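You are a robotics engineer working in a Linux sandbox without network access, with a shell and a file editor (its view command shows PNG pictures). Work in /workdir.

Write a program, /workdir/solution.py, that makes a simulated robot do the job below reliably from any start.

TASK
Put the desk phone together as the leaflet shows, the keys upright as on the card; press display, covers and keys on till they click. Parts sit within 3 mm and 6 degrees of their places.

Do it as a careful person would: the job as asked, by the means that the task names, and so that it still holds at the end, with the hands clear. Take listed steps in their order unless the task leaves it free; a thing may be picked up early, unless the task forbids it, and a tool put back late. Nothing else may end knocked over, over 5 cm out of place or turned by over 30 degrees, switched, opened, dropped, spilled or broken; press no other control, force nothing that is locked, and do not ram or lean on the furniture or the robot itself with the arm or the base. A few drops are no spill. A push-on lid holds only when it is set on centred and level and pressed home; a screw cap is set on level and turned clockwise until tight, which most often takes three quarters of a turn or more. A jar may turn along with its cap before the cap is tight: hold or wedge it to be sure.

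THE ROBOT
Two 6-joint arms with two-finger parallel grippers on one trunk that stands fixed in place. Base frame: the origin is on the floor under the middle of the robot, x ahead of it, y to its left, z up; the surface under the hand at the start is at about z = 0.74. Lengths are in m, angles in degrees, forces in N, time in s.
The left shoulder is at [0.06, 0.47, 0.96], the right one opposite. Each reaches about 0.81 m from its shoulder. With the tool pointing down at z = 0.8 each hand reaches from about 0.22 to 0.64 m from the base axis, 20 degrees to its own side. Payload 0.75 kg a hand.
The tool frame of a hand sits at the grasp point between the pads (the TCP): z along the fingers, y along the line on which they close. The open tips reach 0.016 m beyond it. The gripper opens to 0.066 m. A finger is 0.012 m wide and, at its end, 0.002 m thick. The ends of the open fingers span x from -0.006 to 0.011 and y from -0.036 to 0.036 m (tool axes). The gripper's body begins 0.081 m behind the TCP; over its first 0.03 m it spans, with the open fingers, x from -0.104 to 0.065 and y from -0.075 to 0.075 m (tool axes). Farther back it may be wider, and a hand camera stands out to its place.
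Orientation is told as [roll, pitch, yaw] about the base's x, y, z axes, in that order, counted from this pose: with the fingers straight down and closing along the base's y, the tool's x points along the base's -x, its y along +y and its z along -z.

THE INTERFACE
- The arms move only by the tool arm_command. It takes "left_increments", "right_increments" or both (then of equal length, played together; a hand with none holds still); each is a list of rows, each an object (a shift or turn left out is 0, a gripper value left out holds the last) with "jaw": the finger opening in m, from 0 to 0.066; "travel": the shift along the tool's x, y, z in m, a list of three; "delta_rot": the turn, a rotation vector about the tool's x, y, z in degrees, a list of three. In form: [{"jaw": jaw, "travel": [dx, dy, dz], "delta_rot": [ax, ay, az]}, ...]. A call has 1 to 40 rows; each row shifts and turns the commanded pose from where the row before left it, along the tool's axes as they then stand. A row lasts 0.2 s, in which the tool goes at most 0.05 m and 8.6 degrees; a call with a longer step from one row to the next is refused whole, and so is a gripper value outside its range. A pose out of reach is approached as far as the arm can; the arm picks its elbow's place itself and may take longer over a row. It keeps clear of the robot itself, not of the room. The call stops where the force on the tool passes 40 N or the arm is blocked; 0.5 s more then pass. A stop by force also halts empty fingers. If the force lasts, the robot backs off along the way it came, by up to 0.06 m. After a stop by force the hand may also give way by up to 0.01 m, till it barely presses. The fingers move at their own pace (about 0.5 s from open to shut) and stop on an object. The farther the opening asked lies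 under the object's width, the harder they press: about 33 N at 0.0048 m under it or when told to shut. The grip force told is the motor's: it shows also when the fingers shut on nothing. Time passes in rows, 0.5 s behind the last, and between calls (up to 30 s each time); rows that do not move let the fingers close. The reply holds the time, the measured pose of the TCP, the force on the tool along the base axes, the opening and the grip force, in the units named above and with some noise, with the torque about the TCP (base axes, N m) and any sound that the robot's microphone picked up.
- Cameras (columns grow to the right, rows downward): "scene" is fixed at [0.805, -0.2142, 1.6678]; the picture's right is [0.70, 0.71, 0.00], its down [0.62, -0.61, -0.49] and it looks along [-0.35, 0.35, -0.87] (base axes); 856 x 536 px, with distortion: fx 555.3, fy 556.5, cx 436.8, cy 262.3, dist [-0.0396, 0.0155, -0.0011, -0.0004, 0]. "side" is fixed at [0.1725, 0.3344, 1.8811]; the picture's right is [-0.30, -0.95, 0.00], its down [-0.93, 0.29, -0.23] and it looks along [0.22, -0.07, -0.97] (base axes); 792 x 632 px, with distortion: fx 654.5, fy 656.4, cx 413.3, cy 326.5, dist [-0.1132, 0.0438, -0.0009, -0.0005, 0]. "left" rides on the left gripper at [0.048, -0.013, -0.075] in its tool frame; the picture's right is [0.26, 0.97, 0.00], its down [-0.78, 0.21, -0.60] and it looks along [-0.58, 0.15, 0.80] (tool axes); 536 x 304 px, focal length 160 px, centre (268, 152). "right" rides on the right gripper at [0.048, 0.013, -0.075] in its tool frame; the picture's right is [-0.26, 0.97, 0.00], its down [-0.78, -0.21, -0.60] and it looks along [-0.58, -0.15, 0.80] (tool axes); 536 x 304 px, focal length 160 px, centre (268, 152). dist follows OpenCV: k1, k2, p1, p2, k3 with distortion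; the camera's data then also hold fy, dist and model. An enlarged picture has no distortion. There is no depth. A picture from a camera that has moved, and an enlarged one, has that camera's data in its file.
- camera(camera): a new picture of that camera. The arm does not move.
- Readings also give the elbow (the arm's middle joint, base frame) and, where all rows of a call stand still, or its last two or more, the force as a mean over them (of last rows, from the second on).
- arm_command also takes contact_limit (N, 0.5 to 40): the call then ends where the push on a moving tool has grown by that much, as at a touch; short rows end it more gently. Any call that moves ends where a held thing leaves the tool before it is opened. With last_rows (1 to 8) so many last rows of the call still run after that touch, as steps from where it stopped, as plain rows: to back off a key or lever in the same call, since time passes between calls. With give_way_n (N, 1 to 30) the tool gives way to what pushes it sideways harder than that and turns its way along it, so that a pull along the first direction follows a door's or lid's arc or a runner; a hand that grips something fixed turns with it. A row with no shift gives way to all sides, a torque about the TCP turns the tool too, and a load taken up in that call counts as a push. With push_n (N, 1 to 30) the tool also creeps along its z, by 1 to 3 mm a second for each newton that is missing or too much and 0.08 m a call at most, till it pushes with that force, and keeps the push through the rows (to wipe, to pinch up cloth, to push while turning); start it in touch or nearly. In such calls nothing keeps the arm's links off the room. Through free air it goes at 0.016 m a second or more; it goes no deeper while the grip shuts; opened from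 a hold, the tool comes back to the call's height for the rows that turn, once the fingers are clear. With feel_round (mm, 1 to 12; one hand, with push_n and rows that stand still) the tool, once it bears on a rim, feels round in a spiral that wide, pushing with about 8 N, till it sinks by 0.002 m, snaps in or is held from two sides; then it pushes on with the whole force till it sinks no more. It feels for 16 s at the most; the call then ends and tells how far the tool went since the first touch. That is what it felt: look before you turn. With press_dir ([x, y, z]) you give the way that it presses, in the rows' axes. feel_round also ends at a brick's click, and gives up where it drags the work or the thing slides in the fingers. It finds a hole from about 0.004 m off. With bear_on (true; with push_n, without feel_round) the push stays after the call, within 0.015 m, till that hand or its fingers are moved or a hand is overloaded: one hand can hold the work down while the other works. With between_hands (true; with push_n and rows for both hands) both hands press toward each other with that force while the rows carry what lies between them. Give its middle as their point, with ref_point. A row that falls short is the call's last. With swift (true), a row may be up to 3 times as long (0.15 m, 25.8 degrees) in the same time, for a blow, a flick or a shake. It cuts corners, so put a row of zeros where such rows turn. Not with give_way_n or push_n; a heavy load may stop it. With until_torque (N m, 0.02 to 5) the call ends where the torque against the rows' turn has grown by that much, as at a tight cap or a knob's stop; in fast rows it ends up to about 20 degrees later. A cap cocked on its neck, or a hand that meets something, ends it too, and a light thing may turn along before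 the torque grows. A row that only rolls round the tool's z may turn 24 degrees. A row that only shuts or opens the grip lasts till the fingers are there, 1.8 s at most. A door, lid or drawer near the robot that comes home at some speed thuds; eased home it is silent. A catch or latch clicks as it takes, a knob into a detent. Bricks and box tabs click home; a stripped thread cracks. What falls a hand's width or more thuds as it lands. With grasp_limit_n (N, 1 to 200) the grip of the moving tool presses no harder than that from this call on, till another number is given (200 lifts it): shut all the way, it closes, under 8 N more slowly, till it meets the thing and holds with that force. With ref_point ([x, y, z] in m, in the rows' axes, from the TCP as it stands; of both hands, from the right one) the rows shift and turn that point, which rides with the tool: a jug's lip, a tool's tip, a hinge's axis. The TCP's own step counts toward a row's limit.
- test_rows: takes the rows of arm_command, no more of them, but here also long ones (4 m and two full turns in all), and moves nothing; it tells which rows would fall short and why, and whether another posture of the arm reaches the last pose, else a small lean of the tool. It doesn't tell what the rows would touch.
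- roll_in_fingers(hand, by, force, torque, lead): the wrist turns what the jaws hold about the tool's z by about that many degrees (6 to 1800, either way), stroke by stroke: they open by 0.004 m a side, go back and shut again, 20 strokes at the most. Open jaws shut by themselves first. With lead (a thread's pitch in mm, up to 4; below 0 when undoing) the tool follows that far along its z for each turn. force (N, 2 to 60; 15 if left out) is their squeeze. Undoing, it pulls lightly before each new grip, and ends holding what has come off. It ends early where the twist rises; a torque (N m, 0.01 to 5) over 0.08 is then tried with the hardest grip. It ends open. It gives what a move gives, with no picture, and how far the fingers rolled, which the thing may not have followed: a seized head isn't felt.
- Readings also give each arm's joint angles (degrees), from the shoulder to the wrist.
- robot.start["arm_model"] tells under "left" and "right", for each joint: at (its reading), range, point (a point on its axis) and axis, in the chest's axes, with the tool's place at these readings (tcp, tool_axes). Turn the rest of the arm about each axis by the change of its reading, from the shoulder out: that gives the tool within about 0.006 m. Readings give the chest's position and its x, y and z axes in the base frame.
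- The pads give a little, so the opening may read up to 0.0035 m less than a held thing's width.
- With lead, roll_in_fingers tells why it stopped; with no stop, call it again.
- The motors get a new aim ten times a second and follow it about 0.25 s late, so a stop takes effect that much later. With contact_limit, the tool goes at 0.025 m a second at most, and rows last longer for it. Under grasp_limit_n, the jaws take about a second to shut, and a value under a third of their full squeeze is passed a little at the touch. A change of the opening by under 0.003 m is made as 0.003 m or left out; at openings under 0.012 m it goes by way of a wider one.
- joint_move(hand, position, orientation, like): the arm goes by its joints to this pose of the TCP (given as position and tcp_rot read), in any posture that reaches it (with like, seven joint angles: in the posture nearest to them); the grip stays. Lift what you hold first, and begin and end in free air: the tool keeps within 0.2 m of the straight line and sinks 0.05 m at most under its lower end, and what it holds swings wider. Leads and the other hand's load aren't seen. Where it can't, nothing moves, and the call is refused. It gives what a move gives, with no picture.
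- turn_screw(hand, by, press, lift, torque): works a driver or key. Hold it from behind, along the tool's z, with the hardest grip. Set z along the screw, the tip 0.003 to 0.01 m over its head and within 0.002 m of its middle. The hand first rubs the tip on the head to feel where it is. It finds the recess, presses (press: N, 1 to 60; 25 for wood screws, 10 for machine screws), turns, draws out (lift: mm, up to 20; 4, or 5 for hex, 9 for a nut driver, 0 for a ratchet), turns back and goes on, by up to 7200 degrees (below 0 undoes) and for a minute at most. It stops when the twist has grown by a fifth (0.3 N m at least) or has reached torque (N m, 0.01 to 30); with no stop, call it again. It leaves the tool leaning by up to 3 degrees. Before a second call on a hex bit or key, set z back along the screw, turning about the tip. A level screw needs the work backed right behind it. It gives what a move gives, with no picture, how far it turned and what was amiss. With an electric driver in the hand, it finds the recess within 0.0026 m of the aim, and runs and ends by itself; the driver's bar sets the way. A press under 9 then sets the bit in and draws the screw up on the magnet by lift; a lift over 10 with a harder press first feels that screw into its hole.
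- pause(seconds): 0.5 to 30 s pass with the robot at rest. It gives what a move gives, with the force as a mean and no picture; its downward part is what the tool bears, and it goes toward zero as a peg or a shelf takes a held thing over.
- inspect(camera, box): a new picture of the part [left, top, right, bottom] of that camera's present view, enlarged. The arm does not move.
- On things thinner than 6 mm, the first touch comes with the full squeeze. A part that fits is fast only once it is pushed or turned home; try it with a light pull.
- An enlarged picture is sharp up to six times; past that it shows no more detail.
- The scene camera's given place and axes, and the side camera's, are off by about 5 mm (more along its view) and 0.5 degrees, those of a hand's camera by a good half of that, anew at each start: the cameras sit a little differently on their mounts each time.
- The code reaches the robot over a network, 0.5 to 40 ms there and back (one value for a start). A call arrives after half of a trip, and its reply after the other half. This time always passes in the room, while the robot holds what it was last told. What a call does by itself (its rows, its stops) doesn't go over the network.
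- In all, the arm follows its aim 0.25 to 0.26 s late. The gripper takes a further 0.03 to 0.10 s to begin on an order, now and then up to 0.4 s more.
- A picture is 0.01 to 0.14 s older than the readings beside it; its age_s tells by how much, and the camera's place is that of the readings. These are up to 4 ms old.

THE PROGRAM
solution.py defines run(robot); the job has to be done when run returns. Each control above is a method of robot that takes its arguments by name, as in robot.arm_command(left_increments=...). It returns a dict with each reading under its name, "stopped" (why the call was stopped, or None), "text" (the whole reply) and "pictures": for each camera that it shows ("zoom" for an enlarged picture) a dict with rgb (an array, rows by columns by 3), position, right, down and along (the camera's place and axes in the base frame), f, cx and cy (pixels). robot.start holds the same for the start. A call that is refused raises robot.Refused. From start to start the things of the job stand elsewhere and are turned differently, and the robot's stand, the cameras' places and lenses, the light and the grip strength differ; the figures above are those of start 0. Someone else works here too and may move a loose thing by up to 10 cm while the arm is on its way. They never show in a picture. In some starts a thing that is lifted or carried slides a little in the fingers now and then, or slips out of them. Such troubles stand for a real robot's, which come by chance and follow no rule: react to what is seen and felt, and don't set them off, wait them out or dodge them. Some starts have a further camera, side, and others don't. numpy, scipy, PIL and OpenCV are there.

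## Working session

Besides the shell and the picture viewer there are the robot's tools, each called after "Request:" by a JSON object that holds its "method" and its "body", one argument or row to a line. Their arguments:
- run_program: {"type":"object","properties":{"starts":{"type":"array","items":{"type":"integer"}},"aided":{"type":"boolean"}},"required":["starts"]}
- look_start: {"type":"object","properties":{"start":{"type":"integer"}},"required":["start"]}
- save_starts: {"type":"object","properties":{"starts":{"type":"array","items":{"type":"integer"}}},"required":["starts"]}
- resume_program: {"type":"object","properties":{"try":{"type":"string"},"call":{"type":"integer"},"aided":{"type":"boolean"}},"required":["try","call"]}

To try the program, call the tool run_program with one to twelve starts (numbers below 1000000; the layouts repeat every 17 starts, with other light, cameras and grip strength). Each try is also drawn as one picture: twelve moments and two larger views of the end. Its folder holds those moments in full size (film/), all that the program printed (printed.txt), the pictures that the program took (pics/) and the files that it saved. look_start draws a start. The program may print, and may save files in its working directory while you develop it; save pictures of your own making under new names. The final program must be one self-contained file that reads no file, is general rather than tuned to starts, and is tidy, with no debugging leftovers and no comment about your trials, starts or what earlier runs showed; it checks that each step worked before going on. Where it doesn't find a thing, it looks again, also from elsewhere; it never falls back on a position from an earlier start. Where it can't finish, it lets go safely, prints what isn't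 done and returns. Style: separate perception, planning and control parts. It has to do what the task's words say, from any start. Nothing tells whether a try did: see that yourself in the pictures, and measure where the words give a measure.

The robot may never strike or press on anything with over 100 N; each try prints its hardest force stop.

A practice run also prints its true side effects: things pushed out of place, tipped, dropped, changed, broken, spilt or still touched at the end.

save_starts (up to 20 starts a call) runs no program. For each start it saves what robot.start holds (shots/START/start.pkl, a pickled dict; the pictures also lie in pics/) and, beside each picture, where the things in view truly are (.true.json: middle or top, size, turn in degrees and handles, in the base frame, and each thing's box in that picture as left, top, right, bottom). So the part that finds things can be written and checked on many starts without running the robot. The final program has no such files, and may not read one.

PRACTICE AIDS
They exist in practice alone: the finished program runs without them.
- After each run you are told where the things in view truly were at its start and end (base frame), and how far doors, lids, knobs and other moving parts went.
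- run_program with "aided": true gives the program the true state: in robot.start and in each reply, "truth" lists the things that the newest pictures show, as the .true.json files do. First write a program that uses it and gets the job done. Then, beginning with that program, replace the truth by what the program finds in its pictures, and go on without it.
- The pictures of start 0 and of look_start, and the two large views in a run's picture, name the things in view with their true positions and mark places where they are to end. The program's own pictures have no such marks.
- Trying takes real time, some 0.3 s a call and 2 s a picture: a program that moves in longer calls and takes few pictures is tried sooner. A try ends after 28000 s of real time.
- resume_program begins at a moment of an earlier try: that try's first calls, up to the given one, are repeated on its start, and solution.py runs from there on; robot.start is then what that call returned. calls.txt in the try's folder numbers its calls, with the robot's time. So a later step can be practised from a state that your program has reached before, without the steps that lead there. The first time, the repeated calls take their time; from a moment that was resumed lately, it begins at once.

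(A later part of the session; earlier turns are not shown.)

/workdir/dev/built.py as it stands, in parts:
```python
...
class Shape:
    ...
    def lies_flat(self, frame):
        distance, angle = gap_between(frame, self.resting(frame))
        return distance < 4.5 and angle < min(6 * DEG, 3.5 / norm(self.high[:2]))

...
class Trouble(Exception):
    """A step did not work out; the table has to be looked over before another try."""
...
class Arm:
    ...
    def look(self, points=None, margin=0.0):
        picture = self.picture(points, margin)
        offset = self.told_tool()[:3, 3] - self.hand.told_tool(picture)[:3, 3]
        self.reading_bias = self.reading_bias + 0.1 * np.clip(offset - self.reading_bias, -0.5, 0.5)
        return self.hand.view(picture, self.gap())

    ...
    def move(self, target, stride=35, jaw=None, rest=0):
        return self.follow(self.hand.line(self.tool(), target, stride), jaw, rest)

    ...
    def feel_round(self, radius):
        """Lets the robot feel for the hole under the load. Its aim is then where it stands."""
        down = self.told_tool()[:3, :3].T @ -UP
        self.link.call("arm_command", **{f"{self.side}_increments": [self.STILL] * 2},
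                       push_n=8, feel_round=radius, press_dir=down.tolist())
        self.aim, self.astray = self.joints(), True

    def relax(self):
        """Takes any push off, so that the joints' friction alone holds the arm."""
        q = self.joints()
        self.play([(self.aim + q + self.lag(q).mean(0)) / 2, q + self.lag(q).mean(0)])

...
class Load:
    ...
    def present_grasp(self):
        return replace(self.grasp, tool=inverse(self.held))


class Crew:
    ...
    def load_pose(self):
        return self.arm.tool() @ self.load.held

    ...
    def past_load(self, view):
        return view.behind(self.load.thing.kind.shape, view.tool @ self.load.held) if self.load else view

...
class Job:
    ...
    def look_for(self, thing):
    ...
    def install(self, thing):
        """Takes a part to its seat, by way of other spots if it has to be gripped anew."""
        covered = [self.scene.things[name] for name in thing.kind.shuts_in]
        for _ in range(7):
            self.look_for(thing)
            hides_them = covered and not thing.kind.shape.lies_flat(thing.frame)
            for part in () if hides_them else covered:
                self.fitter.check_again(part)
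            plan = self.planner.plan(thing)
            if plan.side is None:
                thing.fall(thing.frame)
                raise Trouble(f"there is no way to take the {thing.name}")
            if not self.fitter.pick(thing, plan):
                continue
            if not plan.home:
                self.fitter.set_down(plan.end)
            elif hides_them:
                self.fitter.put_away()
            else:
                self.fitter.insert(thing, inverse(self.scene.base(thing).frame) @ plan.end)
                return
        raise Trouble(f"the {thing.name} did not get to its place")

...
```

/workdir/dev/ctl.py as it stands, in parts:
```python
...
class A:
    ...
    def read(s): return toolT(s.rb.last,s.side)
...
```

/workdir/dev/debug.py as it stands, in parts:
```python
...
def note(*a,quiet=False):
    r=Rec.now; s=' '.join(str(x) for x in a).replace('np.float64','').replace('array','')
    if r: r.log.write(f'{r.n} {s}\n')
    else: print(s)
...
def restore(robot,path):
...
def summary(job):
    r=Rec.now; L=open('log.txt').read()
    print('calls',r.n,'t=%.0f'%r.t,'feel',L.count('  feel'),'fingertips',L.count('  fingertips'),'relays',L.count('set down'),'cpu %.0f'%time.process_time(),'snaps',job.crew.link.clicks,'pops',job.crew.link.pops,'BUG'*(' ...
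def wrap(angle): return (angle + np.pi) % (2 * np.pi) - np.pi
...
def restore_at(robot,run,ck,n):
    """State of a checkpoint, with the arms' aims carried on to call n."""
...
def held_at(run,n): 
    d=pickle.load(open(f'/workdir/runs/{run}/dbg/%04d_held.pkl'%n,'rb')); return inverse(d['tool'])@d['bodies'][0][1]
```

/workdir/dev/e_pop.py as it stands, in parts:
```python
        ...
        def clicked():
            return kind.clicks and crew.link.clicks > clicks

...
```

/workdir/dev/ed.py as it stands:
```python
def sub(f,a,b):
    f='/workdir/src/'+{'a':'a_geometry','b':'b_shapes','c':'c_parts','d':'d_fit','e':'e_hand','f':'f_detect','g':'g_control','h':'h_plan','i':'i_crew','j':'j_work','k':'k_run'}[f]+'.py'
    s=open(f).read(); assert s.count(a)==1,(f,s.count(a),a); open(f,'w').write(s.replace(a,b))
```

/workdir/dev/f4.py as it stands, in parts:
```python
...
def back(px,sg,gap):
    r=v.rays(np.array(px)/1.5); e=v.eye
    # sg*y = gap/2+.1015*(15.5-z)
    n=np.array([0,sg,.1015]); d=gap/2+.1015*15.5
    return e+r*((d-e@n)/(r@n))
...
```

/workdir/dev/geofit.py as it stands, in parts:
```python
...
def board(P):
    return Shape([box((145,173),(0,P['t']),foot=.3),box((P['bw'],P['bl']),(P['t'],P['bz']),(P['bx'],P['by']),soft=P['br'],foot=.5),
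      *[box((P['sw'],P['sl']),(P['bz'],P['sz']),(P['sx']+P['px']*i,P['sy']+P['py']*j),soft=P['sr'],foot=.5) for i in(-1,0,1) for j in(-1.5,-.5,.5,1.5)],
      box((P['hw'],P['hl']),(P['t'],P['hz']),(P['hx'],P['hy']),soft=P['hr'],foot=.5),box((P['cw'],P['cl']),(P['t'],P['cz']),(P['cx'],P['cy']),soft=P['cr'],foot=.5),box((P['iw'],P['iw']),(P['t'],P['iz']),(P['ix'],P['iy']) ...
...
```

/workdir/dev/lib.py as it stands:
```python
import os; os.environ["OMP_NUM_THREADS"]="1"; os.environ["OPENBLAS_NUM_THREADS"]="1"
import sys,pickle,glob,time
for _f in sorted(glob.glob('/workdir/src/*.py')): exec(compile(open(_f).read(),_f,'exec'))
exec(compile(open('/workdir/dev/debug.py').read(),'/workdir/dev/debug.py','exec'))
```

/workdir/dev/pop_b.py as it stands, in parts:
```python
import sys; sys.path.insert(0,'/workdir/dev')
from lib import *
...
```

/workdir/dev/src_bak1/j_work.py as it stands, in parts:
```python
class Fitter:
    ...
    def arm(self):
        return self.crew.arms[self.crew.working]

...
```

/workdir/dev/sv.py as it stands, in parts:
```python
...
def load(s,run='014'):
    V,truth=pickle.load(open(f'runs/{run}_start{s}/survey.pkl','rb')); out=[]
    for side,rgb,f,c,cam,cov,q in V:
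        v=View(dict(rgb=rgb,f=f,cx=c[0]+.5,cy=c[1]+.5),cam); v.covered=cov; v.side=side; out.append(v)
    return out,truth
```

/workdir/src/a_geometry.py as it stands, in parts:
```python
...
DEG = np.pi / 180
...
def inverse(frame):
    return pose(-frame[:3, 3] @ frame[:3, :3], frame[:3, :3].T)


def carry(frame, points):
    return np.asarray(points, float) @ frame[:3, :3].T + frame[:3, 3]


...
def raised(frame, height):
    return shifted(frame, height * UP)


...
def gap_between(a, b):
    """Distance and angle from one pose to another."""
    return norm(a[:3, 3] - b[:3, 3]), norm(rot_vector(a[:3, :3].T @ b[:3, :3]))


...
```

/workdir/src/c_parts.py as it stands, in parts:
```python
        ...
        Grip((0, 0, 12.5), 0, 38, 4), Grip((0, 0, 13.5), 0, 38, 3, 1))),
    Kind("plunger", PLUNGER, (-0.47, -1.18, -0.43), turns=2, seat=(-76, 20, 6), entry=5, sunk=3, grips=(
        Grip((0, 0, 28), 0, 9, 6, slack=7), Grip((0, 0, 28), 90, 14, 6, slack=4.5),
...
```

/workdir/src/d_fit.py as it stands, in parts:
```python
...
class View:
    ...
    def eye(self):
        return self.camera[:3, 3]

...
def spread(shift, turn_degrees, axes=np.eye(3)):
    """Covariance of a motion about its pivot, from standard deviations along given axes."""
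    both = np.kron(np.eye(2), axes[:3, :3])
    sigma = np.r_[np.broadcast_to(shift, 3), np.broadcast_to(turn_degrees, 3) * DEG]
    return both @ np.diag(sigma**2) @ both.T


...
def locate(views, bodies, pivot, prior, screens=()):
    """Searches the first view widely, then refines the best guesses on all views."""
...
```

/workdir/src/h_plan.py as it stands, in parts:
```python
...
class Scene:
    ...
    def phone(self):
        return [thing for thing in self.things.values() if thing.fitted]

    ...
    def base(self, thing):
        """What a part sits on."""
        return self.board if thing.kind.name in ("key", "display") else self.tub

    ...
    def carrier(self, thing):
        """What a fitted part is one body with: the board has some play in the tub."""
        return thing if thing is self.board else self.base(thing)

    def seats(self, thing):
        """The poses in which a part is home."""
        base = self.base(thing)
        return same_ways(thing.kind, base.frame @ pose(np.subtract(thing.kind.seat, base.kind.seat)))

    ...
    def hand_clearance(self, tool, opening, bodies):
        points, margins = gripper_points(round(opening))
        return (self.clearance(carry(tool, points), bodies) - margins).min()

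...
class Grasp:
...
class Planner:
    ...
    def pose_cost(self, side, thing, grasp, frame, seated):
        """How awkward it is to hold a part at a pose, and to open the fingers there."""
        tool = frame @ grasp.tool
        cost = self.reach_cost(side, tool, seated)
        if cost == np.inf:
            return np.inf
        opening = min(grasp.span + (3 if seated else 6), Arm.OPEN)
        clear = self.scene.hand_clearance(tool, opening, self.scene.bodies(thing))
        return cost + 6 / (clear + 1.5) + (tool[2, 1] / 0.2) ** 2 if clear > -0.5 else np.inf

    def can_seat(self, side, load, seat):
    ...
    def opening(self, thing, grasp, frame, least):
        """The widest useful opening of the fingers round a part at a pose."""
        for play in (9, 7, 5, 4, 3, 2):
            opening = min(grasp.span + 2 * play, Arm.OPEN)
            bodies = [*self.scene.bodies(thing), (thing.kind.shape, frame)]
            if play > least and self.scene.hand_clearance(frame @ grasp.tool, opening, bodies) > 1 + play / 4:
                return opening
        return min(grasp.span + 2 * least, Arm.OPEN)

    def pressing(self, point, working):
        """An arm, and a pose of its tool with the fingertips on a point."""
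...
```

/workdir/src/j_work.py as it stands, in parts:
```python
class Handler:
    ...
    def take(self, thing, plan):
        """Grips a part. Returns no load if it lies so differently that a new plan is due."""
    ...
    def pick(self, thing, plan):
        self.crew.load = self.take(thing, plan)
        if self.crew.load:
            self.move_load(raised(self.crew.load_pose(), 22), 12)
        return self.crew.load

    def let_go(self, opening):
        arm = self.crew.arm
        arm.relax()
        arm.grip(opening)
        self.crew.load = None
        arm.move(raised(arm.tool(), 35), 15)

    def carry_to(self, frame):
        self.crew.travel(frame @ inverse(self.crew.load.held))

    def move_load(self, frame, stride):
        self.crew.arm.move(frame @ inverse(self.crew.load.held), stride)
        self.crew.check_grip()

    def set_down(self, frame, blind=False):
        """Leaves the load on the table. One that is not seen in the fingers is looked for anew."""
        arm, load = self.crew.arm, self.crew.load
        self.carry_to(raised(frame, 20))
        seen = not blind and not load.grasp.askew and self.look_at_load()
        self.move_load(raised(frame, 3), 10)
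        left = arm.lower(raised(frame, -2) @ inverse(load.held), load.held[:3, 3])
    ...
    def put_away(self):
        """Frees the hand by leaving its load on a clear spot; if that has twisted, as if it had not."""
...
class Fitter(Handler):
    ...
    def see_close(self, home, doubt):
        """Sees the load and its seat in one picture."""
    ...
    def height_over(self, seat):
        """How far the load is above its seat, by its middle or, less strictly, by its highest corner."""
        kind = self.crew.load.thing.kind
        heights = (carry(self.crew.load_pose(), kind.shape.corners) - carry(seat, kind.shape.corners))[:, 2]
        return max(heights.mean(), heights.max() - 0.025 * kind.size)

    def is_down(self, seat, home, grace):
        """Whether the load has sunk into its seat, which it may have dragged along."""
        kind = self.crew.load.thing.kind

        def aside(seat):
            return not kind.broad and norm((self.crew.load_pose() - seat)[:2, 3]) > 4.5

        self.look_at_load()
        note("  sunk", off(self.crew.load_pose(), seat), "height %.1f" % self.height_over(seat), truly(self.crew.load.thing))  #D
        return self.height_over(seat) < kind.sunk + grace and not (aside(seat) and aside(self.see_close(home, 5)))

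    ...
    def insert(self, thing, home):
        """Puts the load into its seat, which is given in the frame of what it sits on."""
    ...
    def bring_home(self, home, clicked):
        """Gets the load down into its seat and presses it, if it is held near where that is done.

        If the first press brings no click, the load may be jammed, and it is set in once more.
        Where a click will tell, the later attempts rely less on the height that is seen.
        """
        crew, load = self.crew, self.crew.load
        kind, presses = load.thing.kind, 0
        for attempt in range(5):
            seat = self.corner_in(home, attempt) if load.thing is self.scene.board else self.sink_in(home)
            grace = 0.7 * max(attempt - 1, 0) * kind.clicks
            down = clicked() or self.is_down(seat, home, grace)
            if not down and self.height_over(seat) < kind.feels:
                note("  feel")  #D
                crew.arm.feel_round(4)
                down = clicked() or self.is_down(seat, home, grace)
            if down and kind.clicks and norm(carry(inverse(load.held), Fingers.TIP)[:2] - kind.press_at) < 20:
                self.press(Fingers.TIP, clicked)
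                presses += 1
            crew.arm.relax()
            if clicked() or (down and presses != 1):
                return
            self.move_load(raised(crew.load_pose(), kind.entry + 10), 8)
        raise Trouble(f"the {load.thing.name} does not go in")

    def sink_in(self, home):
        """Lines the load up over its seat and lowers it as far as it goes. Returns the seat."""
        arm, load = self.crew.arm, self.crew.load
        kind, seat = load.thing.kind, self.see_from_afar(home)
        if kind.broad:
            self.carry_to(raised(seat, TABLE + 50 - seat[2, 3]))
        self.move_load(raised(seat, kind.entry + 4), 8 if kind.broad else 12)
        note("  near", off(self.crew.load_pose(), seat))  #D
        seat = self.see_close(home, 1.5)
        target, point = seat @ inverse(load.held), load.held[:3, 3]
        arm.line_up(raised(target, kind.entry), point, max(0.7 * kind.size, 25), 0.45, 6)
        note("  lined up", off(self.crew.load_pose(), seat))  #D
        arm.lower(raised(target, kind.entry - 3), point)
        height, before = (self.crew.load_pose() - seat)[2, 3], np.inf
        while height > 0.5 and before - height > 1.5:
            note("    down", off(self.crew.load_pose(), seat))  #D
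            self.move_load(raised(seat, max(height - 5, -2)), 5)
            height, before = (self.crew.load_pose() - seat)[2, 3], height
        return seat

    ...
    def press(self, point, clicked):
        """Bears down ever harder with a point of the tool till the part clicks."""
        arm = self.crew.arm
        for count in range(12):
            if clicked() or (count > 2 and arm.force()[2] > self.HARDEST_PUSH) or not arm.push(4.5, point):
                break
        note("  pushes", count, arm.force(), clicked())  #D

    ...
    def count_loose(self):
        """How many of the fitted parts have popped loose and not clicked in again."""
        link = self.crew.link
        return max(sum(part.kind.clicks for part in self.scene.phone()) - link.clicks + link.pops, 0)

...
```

```bash
cd /workdir/dev; cat > /tmp/e2.py <<'EOF'
import sys; sys.path.insert(0,'/workdir/dev')
from ed import sub
sub('c','seat=(-76, 20, 6), entry=5,','seat=(-76, 20, 6), entry=6.3,')
sub('h','''        return cost + 6 / (clear + 1.5) + (tool[2, 1] / 0.2) ** 2 if clear > -0.5 else np.inf
''','''        steep = seated * max(np.arccos(min(-tool[2, 2], 1)) / DEG - 20, 0) / 2.2
        return cost + steep + 6 / (clear + 1.5) + (tool[2, 1] / 0.2) ** 2 if clear > -0.5 else np.inf
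''')
sub('h','''        for play in (9, 7, 5, 4, 3, 2):
            opening = min(grasp.span + 2 * play, Arm.OPEN)
            bodies = [*self.scene.bodies(thing), (thing.kind.shape, frame)]
            if play > least and self.scene.hand_clearance(frame @ grasp.tool, opening, bodies) > 1 + play / 4:
                return opening
        return min(grasp.span + 2 * least, Arm.OPEN)
''','''        bodies = [*self.scene.bodies(thing), (thing.kind.shape, frame)]
        openings = {play: min(grasp.span + 2 * play, Arm.OPEN) for play in (9, 7, 5, 4, 3, 2, least) if play >= least}
        room = {play: self.scene.hand_clearance(frame @ grasp.tool, opening, bodies) for play, opening in openings.items()}
        no_worse = room[least] - 0.1 if thing.kind.shape.lies_flat(frame) else np.inf
        return openings[next((play for play in openings if room[play] > min(1 + play / 4, no_worse)), least)]
''')
sub('j','''        """Whether the load has sunk into its seat, which it may have dragged along."""
''','''        """Whether the load has sunk into its seat, which it may have dragged along."""
''')
sub('j','''            down = clicked() or self.is_down(seat, home, grace)
            if not down and self.height_over(seat) < kind.feels:
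                note("  feel")  #D
                crew.arm.feel_round(4)
                down = clicked() or self.is_down(seat, home, grace)
''','''            crew.arm.relax()  # a click that came while a picture is taken would go unheard
            down = clicked() or self.is_down(seat, home, grace)
            if not down and self.height_over(seat) < kind.feels:
                note("  feel")  #D
                crew.arm.feel_round(4)
                crew.arm.relax()
                down = clicked() or self.is_down(seat, home, grace)
''')
sub('j','''            if clicked() or (down and presses != 1):
                return
            self.move_load(raised(crew.load_pose(), kind.entry + 10), 8)
        raise Trouble(f"the {load.thing.name} does not go in")
''','''            if clicked() or (down and presses != 1) or not self.lift(kind.entry + 10):
                return
        raise Trouble(f"the {load.thing.name} does not go in")

    def lift(self, height):
        """Raises the load. If the phone comes along, the load has clicked in unheard, and is put back."""
        crew, scene, thing = self.crew, self.scene, self.crew.load.thing
        start, tool = crew.load_pose(), crew.arm.tool()
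        self.move_load(raised(start, height), 8)
        seat = min(scene.seats(thing), key=lambda seat: gap_between(seat, start)[1])
        if not thing.kind.clicks or gap_between(seat, start)[0] > 12:
            return True
        view = crew.past_load(crew.arm.look(carry(crew.load_pose(), thing.kind.shape.corners), 65))
        stayed, came = (locate([view], [(part.kind.shape, motion @ part.frame) for part in scene.phone()],
                               carry(motion, seat[:3, 3]), spread(2.5, 2)).support
                        for motion in (np.eye(4), crew.load_pose() @ inverse(seat)))
        note("  LIFT stayed %.2f came %.2f" % (stayed, came))  #D
        if came < max(stayed + 0.1, 0.45):
            return True
        crew.arm.move(tool, 6)
        crew.link.clicks += 1
        return False
''')
EOF
python3 /tmp/e2.py; grep -n "def locate" -A32 ../src/d_fit.py; grep -n "def carry" -A6 ../src/a_geometry.py;  grep -n "def spread(" -A10 ../src/*.py
```

```text
248:def locate(views, bodies, pivot, prior, screens=()):
249-    """Searches the first view widely, then refines the best guesses on all views."""
250-    starts = search(views[0], bodies, pivot, prior, screens)
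251-    fits = [refine(views, bodies, pivot, prior, screens, start, (6, 3)) for start in starts]
252-    if not fits:
253-        return Fit(np.eye(4))
254-    best = max(fits, key=lambda fit: fit.support)
255-    return refine(views, bodies, pivot, prior, screens, best.motion, (4, 3))
256-
257-
258-def explain_away(view, bodies, pivot):
259-    """Sets a view's camera right by known bodies and leaves their edges out, so that only the new shows."""
260-    fit = locate([view], bodies, pivot, spread(2.5, 0.8))
261-    if fit.support > 0.55 and fit.samples > 40:
262-        view.camera = inverse(fit.motion) @ view.camera
263-        points, along, *_ = visible_edges(view, bodies)
264-        lines = np.stack([view.pixels(points + way * along) for way in (-1.2, 1.2)], 1).round().astype(np.int32)
265-        width = round(max(1.5 * view.f / norm(view.eye - pivot), 4))
266-        view.covered, view.maps = cv2.polylines(view.covered.astype(np.uint8), lines, False, 1, width) > 0, None
267-    return view
268-
269-
270-def sift(views, shape, frames):
271-    """The best few of very many poses of a shape's middle, each improved by trying others near it."""
272-    chosen, random = evenly(shape.weight, 56), np.random.default_rng(0)
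273-    faces = shape.first[chosen], shape.second[chosen]
274-    points = shape.points[chosen] - 0.3 * shape.soft[chosen, None] * sum(faces) - shape.middle
275-
276-    def score(view, frames, level):
277-        eyes = np.einsum("ni,nij->nj", view.eye - frames[:, :3, 3], frames[:, :3, :3])
278-        shown = np.maximum(*(eyes @ face.T - (face * points).sum(1) for face in faces)) > 10
279-        return (shown * (clearness(view, points, shape.along[chosen], frames, level) - 0.25)).sum(1)
280-
71:def carry(frame, points):
72-    return np.asarray(points, float) @ frame[:3, :3].T + frame[:3, 3]
73-
74-
75-def shifted(frame, offset):
76-    result = frame.copy()
77-    result[..., :3, 3] += offset
../src/d_fit.py:133:def spread(shift, turn_degrees, axes=np.eye(3)):
../src/d_fit.py-134-    """Covariance of a motion about its pivot, from standard deviations along given axes."""
../src/d_fit.py-135-    both = np.kron(np.eye(2), axes[:3, :3])
../src/d_fit.py-136-    sigma = np.r_[np.broadcast_to(shift, 3), np.broadcast_to(turn_degrees, 3) * DEG]
../src/d_fit.py-137-    return both @ np.diag(sigma**2) @ both.T
../src/d_fit.py-138-
../src/d_fit.py-139-
../src/d_fit.py-140-def motion_from(step, pivot):
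../src/d_fit.py-141-    return shifted(turned_about(pivot, step[3:]), step[:3])
../src/d_fit.py-142-
../src/d_fit.py-143-
```

```bash
cd /workdir/dev; cat > /tmp/e3.py <<'EOF'
import sys,re; sys.path.insert(0,'/workdir/dev')
from ed import sub
s=open('/workdir/src/j_work.py').read()
a=s.index('    def lift(self, height):'); b=s.index('    def sink_in(')
s=s[:a]+s[b:]; open('/workdir/src/j_work.py','w').write(s)
sub('j','''        self.crew.load = self.take(thing, plan)
        if self.crew.load:
            self.move_load(raised(self.crew.load_pose(), 22), 12)
        return self.crew.load
''','''        self.crew.load = self.take(thing, plan)
        if self.crew.load and not self.lift(22):
            self.let_go(self.planner.opening(thing, self.crew.load.present_grasp(), thing.frame, 1.5))
        return self.crew.load

    def lift(self, height):
        """Raises the load. If the phone comes along, the load has clicked in unheard, and is put back."""
        crew, scene, thing = self.crew, self.scene, self.crew.load.thing
        start, tool = crew.load_pose(), crew.arm.tool()
        self.move_load(raised(start, height), 10)
        seat = min(scene.seats(thing), key=lambda seat: gap_between(seat, start)[1])
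        if not thing.kind.clicks or gap_between(seat, start)[0] > 12:
            return True
        view = crew.past_load(crew.arm.look(carry(crew.load_pose(), thing.kind.shape.corners), 65))
        stayed, came = (locate([view], [(part.kind.shape, motion @ part.frame) for part in scene.phone()],
                               carry(motion, seat[:3, 3]), spread(2.5, 2)).support
                        for motion in (np.eye(4), crew.load_pose() @ inverse(seat)))
        note("  LIFT stayed %.2f came %.2f" % (stayed, came))  #D
        if came < max(stayed + 0.1, 0.45):
            return True
        crew.arm.move(tool, 6)
        crew.link.clicks += 1
        thing.frame, thing.fitted = seat, True
        return False
''')
sub('k','''            if not self.fitter.pick(thing, plan):
                continue
            if not plan.home:
                self.fitter.set_down(plan.end)
            elif hides_them:
                self.fitter.put_away()
            else:
                self.fitter.insert(thing, inverse(self.scene.base(thing).frame) @ plan.end)
                return
''','''            load = self.fitter.pick(thing, plan)
            if load and not plan.home:
                self.fitter.set_down(plan.end)
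            elif load and hides_them:
                self.fitter.put_away()
            elif load:
                self.fitter.insert(thing, inverse(self.scene.base(thing).frame) @ plan.end)
            if thing.fitted:
                return
''')
sub('j','for count in range(12):','for count in range(14):')
EOF
python3 /tmp/e3.py; cd ..; cat > solution.py <<'EOF'
import sys; sys.path.insert(0,'/workdir/dev')
from lib import *
def run(robot):
    job=restore_at(robot,'037_start55','key_6',559); crew,scene,fitter=job.crew,job.scene,job.fitter
    key=scene.things['key 7']; held=held_at('037_start55',548)
    crew.load=Load(key,Grasp(inverse(held),19,19),held)
    fitter.see_close(inverse(scene.board.frame)@scene.seats(key)[0],5)
    crew.arm.relax()
    print(fitter.lift(17.4))
    fitter.let_go(22)
    # as if it had not been found fast: pick it, and then the clicked keypad cover and cradle cover
    for name in ('key 7','cradle cover','display'):
        t=scene.things[name]; t.fitted=False
        scene.tub.lost=True; job.look_for(scene.tub)
        t.frame=min(scene.seats(t),key=lambda s:gap_between(s,t.frame)[1])
        plan=job.planner.plan(t)
        if plan.side is None: print(name,'no plan'); t.fitted=True; continue
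        print(name,fitter.pick(t,plan),t.fitted)
        if crew.load: fitter.insert(t,inverse(scene.base(t).frame)@plan.end)
    print(''.join(l for l in open('log.txt') if any(w in l for w in ('LIFT','!','grip','phone'))))
EOF
```

```text
(no output)
```

Request:
{"method": "resume_program", "body": {
  "try": "037_start55",
  "call": 559,
  "aided": true
}}

```text
start 55: the program crashed; ended at 725 s after 30 calls; force stops 0; side effects: ph key seven is still touched; picture: runs/040_start55/film.png
truly, at the start (base frame, m): phone tub middle [0.436, 0.286, 0.752], turned 2.0 degrees; circuit board middle [0.337, 0.49, 0.751], turned -97.0 degrees; phone speaker middle [0.283, 0.33, 0.748], turned 14.0 degrees; hook plunger middle [0.264, 0.248, 0.757], turned 64.0 degrees; spare handset middle [0.571, 0.003, 0.758], turned -4.0 degrees; phone display middle [0.271, 0.148, 0.75], turned -96.0 degrees; cradle cover middle [0.339, 0.711, 0.749], turned 173.0 degrees; keypad cover middle [0.562, 0.583, 0.746], turned 0.0 degrees; eight keycap middle [0.51, -0.03, 0.747], turned 26.0 degrees; star keycap middle [0.511, 0.435, 0.747], turned -4.0 degrees; three keycap middle [0.44, 0.049, 0.747], turned -78.0 degrees; five keycap middle [0.305, -0.015, 0.747], turned -144.0 degrees; pound keycap middle [0.493, 0.12, 0.747], turned -21.0 degrees; one keycap middle [0.592, 0.154, 0.747], turned -132.0 degrees; seven keycap middle [0.438, -0.004, 0.747], turned 178.0 degrees; zero keycap middle [0.617, 0.297, 0.747], turned 47.0 degrees
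truly, at the end (base frame, m): phone tub middle [0.407, 0.297, 0.763], turned 0.0 degrees; circuit board middle [0.436, 0.299, 0.775], turned -1.0 degrees; hook plunger middle [0.331, 0.319, 0.772], turned 0.0 degrees; spare handset middle [0.571, 0.003, 0.758], turned -4.0 degrees; phone display middle [0.436, 0.354, 0.768], turned 179.0 degrees; cradle cover middle [0.331, 0.3, 0.779], turned 0.0 degrees; keypad cover middle [0.436, 0.299, 0.776], turned 0.0 degrees; eight keycap middle [0.51, -0.03, 0.747], turned 26.0 degrees; star keycap middle [0.511, 0.435, 0.747], turned -4.0 degrees; three keycap middle [0.451, 0.303, 0.785], turned -1.0 degrees; five keycap middle [0.425, 0.281, 0.79], turned -1.0 degrees; pound keycap middle [0.493, 0.12, 0.747], turned -21.0 degrees; one keycap middle [0.399, 0.304, 0.788], turned -2.0 degrees; seven keycap middle [0.399, 0.258, 0.795], turned -1.0 degrees; zero keycap middle [0.617, 0.297, 0.747], turned 47.0 degrees; four keycap middle [0.399, 0.281, 0.791], turned -1.0 degrees
True
key 7 Load(thing=Thing(name='key 7', kind=Kind(name='key', shape=<lib.Shape object at 0x7f773ad241d0>, tint=(0.29, -0.44, 0), turns=1, seat=array([ -9. , -43.5,  24.2]), entry=7.4, rest=2, sunk=4.0, feels=inf, grips=(Grip(place=(0, 0, 11.5), facing=0, width=16, overlap=3.5, cost=0.0, slack=8), Grip(place=(0, 0, 11.5), facing=90, width=19, overlap=3.5, cost=0.0, slack=6.5), Grip(place=(0, 0, 12.3), facing=0, width=16, overlap=2.5, cost=1, slack=0.0), Grip(place=(0, 0, 12.3), facing=90, width=19, overlap=2.5, cost=1, slack=0.0)), press_at=(0, 0), shuts_in=()), frame=array([[  1. ,   0. ,   0. , 404.3],
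       [ -0. ,   1. ,   0. , 257.9],
       [ -0. ,  -0. ,   1. , 764.8],
       [  0. ,   0. ,   0. ,   1. ]]), lost=np.False_, fell=False, fitted=False), grasp=Grasp(tool=array([[ 0. ,  1. ,  0. , -0. ],
       [ 1. , -0. ,  0. , -4. ],
       [ 0. ,  0. , -1. , 25.1],
       [ 0. ,  0. ,  0. ,  1. ]]), width=19, span=19, cost=1.0), held=array([[ 0. ,  1. , -0. ,  4.4],
       [ 1. , -0. ,  0. ,  0. ],
       [-0. , -0. , -1. , 25.8],
       [ 0. ,  0. ,  0. ,  1. ]])) False
Traceback (most recent call last):
  File "solution.py", line 19, in run
    if crew.load: fitter.insert(t,inverse(scene.base(t).frame)@plan.end)
                  ~~~~~~~~~~~~~^^^^^^^^^^^^^^^^^^^^^^^^^^^^^^^^^^^^^^^^^
  File "/workdir/src/j_work.py", line 285, in insert
    self.bring_home(home, clicked)
    ~~~~~~~~~~~~~~~^^^^^^^^^^^^^^^
  File "/workdir/src/j_work.py", line 306, in bring_home
    seat = self.corner_in(home, attempt) if load.thing is self.scene.board else self.sink_in(home)
                                                                                ~~~~~~~~~~~~^^^^^^
  File "/workdir/src/j_work.py", line 326, in sink_in
    kind, seat = load.thing.kind, self.see_from_afar(home)
                                  ~~~~~~~~~~~~~~~~~~^^^^^^
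  File "/workdir/src/j_work.py", line 221, in see_from_afar
    seat = self.see_phone(view, thing, home, 4)
  File "/workdir/src/j_work.py", line 192, in see_phone
    raise Trouble("the phone is not where it was")
lib.Trouble: the phone is not where it was
```

```bash
cd /workdir; cat runs/040_start55/log.txt | cut -c1-160; ls runs/040_start55/pics | head -20
```

```text
525 joint_move not replayed
560 held key 7 0.74 [0.4 -0.4 2.0|0.9 -0.1 0.0]
560 phone 0.75 551 [0.4 1.5 0.2|-0.4 -0.2 -0.1]
560     group board 0.75 456 [-0.0 0.0 0.0|-0.0 0.0 -0.0]
560     group tub 0.78 92 [0.1 0.1 -0.0|0.0 -0.0 0.1]
560     play [0.1 -0.4 0.0|-0.0 0.0 0.0]
563   LIFT stayed 0.66 came 0.67
566 FIND 0 ['tub']
576 examine tub [(0.28), (0.43), (0.28), (0.73)] [414. 301. 740.] phone tub d [ 0.8  1.8 -0.2] yaw 0
578 lying key 7 0.8 [-0.2 0.9 0.6|-0.8 0.3 -0.9]
578   read 7 1 0.981 0.191
580 lying key 7 0.76 [-0.1 0.3 -0.6|0.4 -0.0 0.5]
584 grip key 7 open 25 [ 0.4 -0.2  0.7] [0.2 0.  0.5] gap 17.8
586   LIFT stayed 0.63 came 0.63
588 held key 7 0.73 [0.1 -2.1 -1.1|-5.5 0.2 0.2]
589 phone 0.37 1126 [-5.0 1.3 1.8|-0.1 -0.1 0.5]
610_zoom.json
610_zoom.png
613_zoom.json
613_zoom.png
620_left.json
620_left.png
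622_left.json
622_left.png
624_left.json
624_left.png
626_zoom.json
626_zoom.png
628_zoom.json
628_zoom.png
630_zoom.json
630_zoom.png
636_zoom.json
636_zoom.png
638_zoom.json
638_zoom.png
```

```bash
cd /workdir/dev; cat > /tmp/e4.py <<'EOF'
import sys,re; sys.path.insert(0,'/workdir/dev')
from ed import sub
s=open('/workdir/src/j_work.py').read()
a=s.index('    def lift(self, height):'); b=s.index('    def let_go(')
s=s[:a]+'''    def lift(self):
        """Raises the load. If the phone comes along, the load has clicked in unheard, and is put back."""
        crew, thing = self.crew, self.crew.load.thing
        start, tool = crew.load_pose(), crew.arm.tool()
        self.move_load(raised(start, max(22, thing.kind.entry + 10)), 11)
        seat = min(self.scene.seats(thing), key=lambda seat: gap_between(seat, start)[1])
        if not (thing.kind.clicks and gap_between(seat, start)[0] < 12 and self.still_sits_in(seat)):
            return True
        crew.arm.move(tool, 6)
        crew.link.clicks += 1
        thing.frame, thing.fitted = seat, True
        return False

    def still_sits_in(self, seat):
        """Whether a seat shows where the raised load now is, rather than where it was."""
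        crew, frame = self.crew, self.crew.load_pose()
        view = crew.past_load(crew.arm.look(carry(frame, crew.load.thing.kind.shape.corners), 65))
        fits = [(locate([view], [(part.kind.shape, start @ inverse(seat) @ part.frame) for part in self.scene.phone()],
                        start[:3, 3], spread(2.5, 2)), start) for start in (seat, frame)]
        fit, start = max(fits, key=lambda pair: pair[0].support)
        note("  LIFT", [(round(f.support, 2), off(frame, f.motion @ s)) for f, s in fits])  #D
        return fit.support > 0.45 and (frame - fit.motion @ start)[2, 3] < 6

'''+s[b:]; open('/workdir/src/j_work.py','w').write(s)
sub('j','not self.lift(22)','not self.lift()')
sub('j','not self.lift(kind.entry + 10)','not self.lift()')
EOF
python3 /tmp/e4.py; cd ..; sed -i 's/fitter.lift(17.4)/fitter.lift()/; s/print(name,fitter.pick(t,plan),t.fitted)/print(name,bool(fitter.pick(t,plan)),t.fitted)/' solution.py
```

```text
(no output)
```

Request:
{"method": "resume_program", "body": {
  "try": "037_start55",
  "call": 559,
  "aided": true
}}

```text
start 55: the program ran to its end; ended at 797 s after 92 calls; force stops 0; side effects: none; picture: runs/041_start55/film.png
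truly, at the start (base frame, m): phone tub middle [0.436, 0.286, 0.752], turned 2.0 degrees; circuit board middle [0.337, 0.49, 0.751], turned -97.0 degrees; phone speaker middle [0.283, 0.33, 0.748], turned 14.0 degrees; hook plunger middle [0.264, 0.248, 0.757], turned 64.0 degrees; spare handset middle [0.571, 0.003, 0.758], turned -4.0 degrees; phone display middle [0.271, 0.148, 0.75], turned -96.0 degrees; cradle cover middle [0.339, 0.711, 0.749], turned 173.0 degrees; keypad cover middle [0.562, 0.583, 0.746], turned 0.0 degrees; eight keycap middle [0.51, -0.03, 0.747], turned 26.0 degrees; star keycap middle [0.511, 0.435, 0.747], turned -4.0 degrees; three keycap middle [0.44, 0.049, 0.747], turned -78.0 degrees; five keycap middle [0.305, -0.015, 0.747], turned -144.0 degrees; pound keycap middle [0.493, 0.12, 0.747], turned -21.0 degrees; one keycap middle [0.592, 0.154, 0.747], turned -132.0 degrees; seven keycap middle [0.438, -0.004, 0.747], turned 178.0 degrees; zero keycap middle [0.617, 0.297, 0.747], turned 47.0 degrees
truly, at the end (base frame, m): phone tub middle [0.412, 0.297, 0.752], turned 0.0 degrees; circuit board middle [0.441, 0.298, 0.76], turned 0.0 degrees; hook plunger middle [0.335, 0.317, 0.763], turned 1.0 degrees; spare handset middle [0.571, 0.003, 0.758], turned -4.0 degrees; phone display middle [0.441, 0.353, 0.761], turned -180.0 degrees; cradle cover middle [0.336, 0.297, 0.768], turned 0.0 degrees; keypad cover middle [0.441, 0.298, 0.766], turned 0.0 degrees; eight keycap middle [0.51, -0.03, 0.747], turned 26.0 degrees; star keycap middle [0.511, 0.435, 0.747], turned -4.0 degrees; three keycap middle [0.455, 0.301, 0.772], turned 1.0 degrees; five keycap middle [0.43, 0.278, 0.772], turned 0.0 degrees; pound keycap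 middle [0.493, 0.12, 0.747], turned -21.0 degrees; one keycap middle [0.403, 0.3, 0.772], turned -1.0 degrees; seven keycap middle [0.404, 0.254, 0.772], turned 0.0 degrees; zero keycap middle [0.617, 0.297, 0.747], turned 47.0 degrees; four keycap middle [0.404, 0.277, 0.772], turned 0.0 degrees
False
key 7 False True
cradle cover no plan
display no plan
560 phone 0.75 544 [0.4 1.5 0.3|-0.3 -0.1 -0.1]
563   LIFT [((0.64), '[-0.8 -0.6 0.6|2.1 0.5 -0.4]'), ((0.64), '[-0.6 -0.7 0.3|1.9 0.4 -0.3]')]
577 examine tub [(0.29), (0.41), (0.29), (0.76)] [416. 299. 740.] phone tub d [1.5 1.5 0.3] yaw 1
585 grip key 7 open 25 [ 0.2 -0.4 -0.6] [0.2 0.1 0.3] gap 17.8
587   LIFT [((0.62), '[-0.8 0.8 4.3|1.6 1.5 -0.1]'), ((0.66), '[0.7 0.7 -0.6|2.9 -2.6 0.2]')]
643 examine tub [(0.31), (0.39), (0.3), (0.73)] [413. 299. 741.] phone tub d [0.9 1.5 0.6] yaw 1
651 examine tub [(0.35), (0.26), (0.26), (0.72)] [413. 299. 741.] phone tub d [1.  2.  0.5] yaw 1
```

```bash
cd /workdir; cat > dev/t_fast.sh <<'EOF'
cat > /workdir/solution.py <<F
import sys; sys.path.insert(0,'/workdir/dev')
from lib import *
def run(robot):
    job=restore(robot,'/workdir/runs/037_start55/ck/$1.ck'); crew,scene,fitter=job.crew,job.scene,job.fitter
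    t=scene.things['$1'.replace('_',' ')]; t.fitted=False; crew.link.clicks-=1
    try: job.install(t)
    except Trouble as e: print('Trouble',e)
    print(t.fitted,fitter.count_loose())
    print(''.join(l for l in open('log.txt') if any(w in l for w in ('LIFT','!','grip','PLAN','set down'))))
F
EOF
bash dev/t_fast.sh keypad_cover
```

```text
(no output)
```

Request:
{"method": "resume_program", "body": {
  "try": "037_start55",
  "call": 318,
  "aided": true
}}

```text
start 55: the program ran to its end; ended at 397 s after 14 calls; force stops 0; side effects: none; picture: runs/042_start55/film.png
truly, at the start (base frame, m): phone tub middle [0.436, 0.286, 0.752], turned 2.0 degrees; circuit board middle [0.337, 0.49, 0.751], turned -97.0 degrees; phone speaker middle [0.283, 0.33, 0.748], turned 14.0 degrees; hook plunger middle [0.264, 0.248, 0.757], turned 64.0 degrees; spare handset middle [0.571, 0.003, 0.758], turned -4.0 degrees; phone display middle [0.271, 0.148, 0.75], turned -96.0 degrees; cradle cover middle [0.339, 0.711, 0.749], turned 173.0 degrees; keypad cover middle [0.562, 0.583, 0.746], turned 0.0 degrees; eight keycap middle [0.51, -0.03, 0.747], turned 26.0 degrees; star keycap middle [0.511, 0.435, 0.747], turned -4.0 degrees; three keycap middle [0.44, 0.049, 0.747], turned -78.0 degrees; five keycap middle [0.305, -0.015, 0.747], turned -144.0 degrees; pound keycap middle [0.493, 0.12, 0.747], turned -21.0 degrees; one keycap middle [0.592, 0.154, 0.747], turned -132.0 degrees; seven keycap middle [0.438, -0.004, 0.747], turned 178.0 degrees; zero keycap middle [0.617, 0.297, 0.747], turned 47.0 degrees
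truly, at the end (base frame, m): phone tub middle [0.435, 0.291, 0.752], turned 2.0 degrees; circuit board middle [0.463, 0.292, 0.76], turned 2.0 degrees; phone speaker middle [0.36, 0.26, 0.754], turned 47.0 degrees; hook plunger middle [0.358, 0.307, 0.763], turned 2.0 degrees; spare handset middle [0.571, 0.003, 0.758], turned -4.0 degrees; phone display middle [0.461, 0.347, 0.761], turned -178.0 degrees; cradle cover middle [0.359, 0.287, 0.768], turned 2.0 degrees; keypad cover middle [0.464, 0.292, 0.766], turned 2.0 degrees; eight keycap middle [0.51, -0.03, 0.747], turned 26.0 degrees; star keycap middle [0.511, 0.435, 0.747], turned -4.0 degrees; three keycap middle [0.44, 0.049, 0.747], turned -78.0 degrees; five keycap middle [0.305, -0.015, 0.747], turned -144.0 degrees; pound keycap middle [0.493, 0.12, 0.747], turned -21.0 degrees; one keycap middle [0.592, 0.154, 0.747], turned -132.0 degrees; seven keycap middle [0.438, -0.004, 0.747], turned 178.0 degrees; zero keycap middle [0.617, 0.297, 0.747], turned 47.0 degrees
True 0
318 PLAN keypad cover left home cost 6.3 w48 lean 0 at [465. 292.] yaw 92
326 grip keypad cover open 54 [ 0.9 -0.1 -0.2] [ 0.  -0.1 -0.1] gap 47.3
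328   LIFT [((0.75), '[0.3 -0.8 5.2|1.0 4.8 -0.3]'), ((0.74), '[0.1 -0.8 4.8|0.9 4.9 -0.3]')]
```

```bash
cd /workdir; bash dev/t_fast.sh cradle_cover
```

```text
(no output)
```

Request:
{"method": "resume_program", "body": {
  "try": "037_start55",
  "call": 273,
  "aided": true
}}

```text
start 55: the program ran to its end; ended at 346 s after 14 calls; force stops 0; side effects: none; picture: runs/043_start55/film.png
truly, at the start (base frame, m): phone tub middle [0.436, 0.286, 0.752], turned 2.0 degrees; circuit board middle [0.337, 0.49, 0.751], turned -97.0 degrees; phone speaker middle [0.283, 0.33, 0.748], turned 14.0 degrees; hook plunger middle [0.264, 0.248, 0.757], turned 64.0 degrees; spare handset middle [0.571, 0.003, 0.758], turned -4.0 degrees; phone display middle [0.271, 0.148, 0.75], turned -96.0 degrees; cradle cover middle [0.339, 0.711, 0.749], turned 173.0 degrees; keypad cover middle [0.562, 0.583, 0.746], turned 0.0 degrees; eight keycap middle [0.51, -0.03, 0.747], turned 26.0 degrees; star keycap middle [0.511, 0.435, 0.747], turned -4.0 degrees; three keycap middle [0.44, 0.049, 0.747], turned -78.0 degrees; five keycap middle [0.305, -0.015, 0.747], turned -144.0 degrees; pound keycap middle [0.493, 0.12, 0.747], turned -21.0 degrees; one keycap middle [0.592, 0.154, 0.747], turned -132.0 degrees; seven keycap middle [0.438, -0.004, 0.747], turned 178.0 degrees; zero keycap middle [0.617, 0.297, 0.747], turned 47.0 degrees
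truly, at the end (base frame, m): phone tub middle [0.435, 0.291, 0.752], turned 2.0 degrees; circuit board middle [0.464, 0.292, 0.76], turned 2.0 degrees; phone speaker middle [0.361, 0.26, 0.754], turned 47.0 degrees; hook plunger middle [0.359, 0.308, 0.763], turned 3.0 degrees; spare handset middle [0.571, 0.003, 0.758], turned -4.0 degrees; phone display middle [0.462, 0.347, 0.761], turned -178.0 degrees; cradle cover middle [0.359, 0.288, 0.768], turned 2.0 degrees; keypad cover middle [0.562, 0.583, 0.746], turned 0.0 degrees; eight keycap middle [0.51, -0.03, 0.747], turned 26.0 degrees; star keycap middle [0.511, 0.435, 0.747], turned -4.0 degrees; three keycap middle [0.44, 0.049, 0.747], turned -78.0 degrees; five keycap middle [0.305, -0.015, 0.747], turned -144.0 degrees; pound keycap middle [0.493, 0.12, 0.747], turned -21.0 degrees; one keycap middle [0.592, 0.154, 0.747], turned -132.0 degrees; seven keycap middle [0.438, -0.004, 0.747], turned 178.0 degrees; zero keycap middle [0.617, 0.297, 0.747], turned 47.0 degrees
True 0
273 PLAN cradle cover left home cost 5.3 w58 lean 10 at [361. 288.] yaw -88
281 grip cradle cover open 66.0 [ 0.  -0.8  0.3] [0.3 0.3 0.1] gap 57.4
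283   LIFT [((0.75), '[0.5 -0.2 1.8|0.5 0.3 0.3]'), ((0.79), '[1.3 0.5 -0.7|0.9 -0.3 0.1]')]
```

```bash
cd /workdir; bash dev/t_fast.sh display
```

```text
(no output)
```

Request:
{"method": "resume_program", "body": {
  "try": "037_start55",
  "call": 237,
  "aided": true
}}

```text
start 55: the program ran to its end; ended at 304 s after 13 calls; force stops 0; side effects: none; picture: runs/044_start55/film.png
truly, at the start (base frame, m): phone tub middle [0.436, 0.286, 0.752], turned 2.0 degrees; circuit board middle [0.337, 0.49, 0.751], turned -97.0 degrees; phone speaker middle [0.283, 0.33, 0.748], turned 14.0 degrees; hook plunger middle [0.264, 0.248, 0.757], turned 64.0 degrees; spare handset middle [0.571, 0.003, 0.758], turned -4.0 degrees; phone display middle [0.271, 0.148, 0.75], turned -96.0 degrees; cradle cover middle [0.339, 0.711, 0.749], turned 173.0 degrees; keypad cover middle [0.562, 0.583, 0.746], turned 0.0 degrees; eight keycap middle [0.51, -0.03, 0.747], turned 26.0 degrees; star keycap middle [0.511, 0.435, 0.747], turned -4.0 degrees; three keycap middle [0.44, 0.049, 0.747], turned -78.0 degrees; five keycap middle [0.305, -0.015, 0.747], turned -144.0 degrees; pound keycap middle [0.493, 0.12, 0.747], turned -21.0 degrees; one keycap middle [0.592, 0.154, 0.747], turned -132.0 degrees; seven keycap middle [0.438, -0.004, 0.747], turned 178.0 degrees; zero keycap middle [0.617, 0.297, 0.747], turned 47.0 degrees
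truly, at the end (base frame, m): phone tub middle [0.434, 0.29, 0.752], turned 2.0 degrees; circuit board middle [0.466, 0.291, 0.768], turned 2.0 degrees; phone speaker middle [0.36, 0.259, 0.754], turned 47.0 degrees; hook plunger middle [0.358, 0.307, 0.763], turned 2.0 degrees; spare handset middle [0.571, 0.003, 0.758], turned -4.0 degrees; phone display middle [0.464, 0.346, 0.768], turned -178.0 degrees; cradle cover middle [0.339, 0.711, 0.749], turned 173.0 degrees; keypad cover middle [0.562, 0.583, 0.746], turned 0.0 degrees; eight keycap middle [0.51, -0.03, 0.747], turned 26.0 degrees; star keycap middle [0.511, 0.435, 0.747], turned -4.0 degrees; three keycap middle [0.44, 0.049, 0.747], turned -78.0 degrees; five keycap middle [0.305, -0.015, 0.747], turned -144.0 degrees; pound keycap middle [0.493, 0.12, 0.747], turned -21.0 degrees; one keycap middle [0.592, 0.154, 0.747], turned -132.0 degrees; seven keycap middle [0.438, -0.004, 0.747], turned 178.0 degrees; zero keycap middle [0.617, 0.297, 0.747], turned 47.0 degrees
True 0
237 PLAN display left home cost 5.9 w36 lean 0 at [463. 347.] yaw 2
244 grip display open 42 [-0.8  0.1 -0.8] [ 0.1 -0.2 -0.2] gap 35.0
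246   LIFT [((0.48), '[-0.2 3.5 10.7|5.3 -0.7 -0.3]'), ((0.54), '[0.2 0.1 0.1|1.0 0.1 0.0]')]
```

```bash
cd /workdir/dev; cat > /tmp/e5.py <<'EOF'
s=open('/workdir/src/j_work.py').read()
a=s.index('    def lift(self):'); b=s.index('    def let_go(')
s=s[:a]+'''    def lift(self):
        """Raises the load. If its seat comes along, the load has clicked in unheard, and is put back."""
        crew, thing = self.crew, self.crew.load.thing
        start, tool = crew.load_pose(), crew.arm.tool()
        seat = min(self.scene.seats(thing), key=lambda seat: gap_between(seat, start)[1])
        may_be_fast = thing.kind.clicks and gap_between(seat, start)[0] < 12
        for height in (10, max(22, thing.kind.entry + 10))[not may_be_fast:]:
            self.move_load(raised(start, height), 11)
            risen = (crew.load_pose() - start)[2, 3]
            if may_be_fast and risen > 5 and self.see_gap(seat) < 0.45 * risen:
                crew.arm.move(tool, 6)
                crew.link.clicks += 1
                thing.frame, thing.fitted = seat, True
                return False
        return True

    def see_gap(self, seat):
        """How far the raised load is above its seat, which has either stayed or come along."""
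        crew, scene, thing, frame = self.crew, self.scene, self.crew.load.thing, self.crew.load_pose()
        view = crew.past_load(crew.arm.look(carry(frame, thing.kind.shape.corners), 65))
        parts = [part for part in scene.phone() if scene.carrier(part) is scene.base(thing)]
        fits = [(locate([view], [(part.kind.shape, start @ inverse(seat) @ part.frame) for part in parts],
                        start[:3, 3], spread(2.5, 2)), start) for start in (seat, frame)]
        fit, start = max(fits, key=lambda pair: pair[0].support)
        note("  LIFT", off(frame, seat), [(round(f.support, 2), off(frame, f.motion @ s)) for f, s in fits])  #D
        return (frame - fit.motion @ start)[2, 3] if fit.support > 0.5 else np.inf

'''+s[b:]; open('/workdir/src/j_work.py','w').write(s)
EOF
python3 /tmp/e5.py; cd ..; bash dev/t_fast.sh display
```

```text
(no output)
```

Request:
{"method": "resume_program", "body": {
  "try": "037_start55",
  "call": 237,
  "aided": true
}}

```text
start 55: the program ran to its end; ended at 304 s after 14 calls; force stops 0; side effects: none; picture: runs/045_start55/film.png
truly, at the start (base frame, m): phone tub middle [0.436, 0.286, 0.752], turned 2.0 degrees; circuit board middle [0.337, 0.49, 0.751], turned -97.0 degrees; phone speaker middle [0.283, 0.33, 0.748], turned 14.0 degrees; hook plunger middle [0.264, 0.248, 0.757], turned 64.0 degrees; spare handset middle [0.571, 0.003, 0.758], turned -4.0 degrees; phone display middle [0.271, 0.148, 0.75], turned -96.0 degrees; cradle cover middle [0.339, 0.711, 0.749], turned 173.0 degrees; keypad cover middle [0.562, 0.583, 0.746], turned 0.0 degrees; eight keycap middle [0.51, -0.03, 0.747], turned 26.0 degrees; star keycap middle [0.511, 0.435, 0.747], turned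 -4.0 degrees; three keycap middle [0.44, 0.049, 0.747], turned -78.0 degrees; five keycap middle [0.305, -0.015, 0.747], turned -144.0 degrees; pound keycap middle [0.493, 0.12, 0.747], turned -21.0 degrees; one keycap middle [0.592, 0.154, 0.747], turned -132.0 degrees; seven keycap middle [0.438, -0.004, 0.747], turned 178.0 degrees; zero keycap middle [0.617, 0.297, 0.747], turned 47.0 degrees
truly, at the end (base frame, m): phone tub middle [0.435, 0.29, 0.752], turned 2.0 degrees; circuit board middle [0.465, 0.29, 0.76], turned 2.0 degrees; phone speaker middle [0.361, 0.259, 0.754], turned 47.0 degrees; hook plunger middle [0.359, 0.307, 0.763], turned 2.0 degrees; spare handset middle [0.571, 0.003, 0.758], turned -4.0 degrees; phone display middle [0.463, 0.345, 0.761], turned -178.0 degrees; cradle cover middle [0.339, 0.711, 0.749], turned 173.0 degrees; keypad cover middle [0.562, 0.583, 0.746], turned 0.0 degrees; eight keycap middle [0.51, -0.03, 0.747], turned 26.0 degrees; star keycap middle [0.511, 0.435, 0.747], turned -4.0 degrees; three keycap middle [0.44, 0.049, 0.747], turned -78.0 degrees; five keycap middle [0.305, -0.015, 0.747], turned -144.0 degrees; pound keycap middle [0.493, 0.12, 0.747], turned -21.0 degrees; one keycap middle [0.592, 0.154, 0.747], turned -132.0 degrees; seven keycap middle [0.438, -0.004, 0.747], turned 178.0 degrees; zero keycap middle [0.617, 0.297, 0.747], turned 47.0 degrees
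True 0
237 PLAN display left home cost 5.9 w36 lean 0 at [463. 347.] yaw 2
245 grip display open 42 [ 0.5 -0.2  0.2] [-0.2  0.1 -0.1] gap 35.0
247   LIFT [-1.8 0.7 7.9|0.9 0.7 0.2] [((0.77), '[-0.7 0.1 -0.4|0.9 0.3 -0.0]'), ((0.79), '[-1.3 -1.0 -4.0|-0.7 1.8 0.2]')]
```

```bash
cd /workdir; bash dev/t_fast.sh keypad_cover
```

```text
(no output)
```

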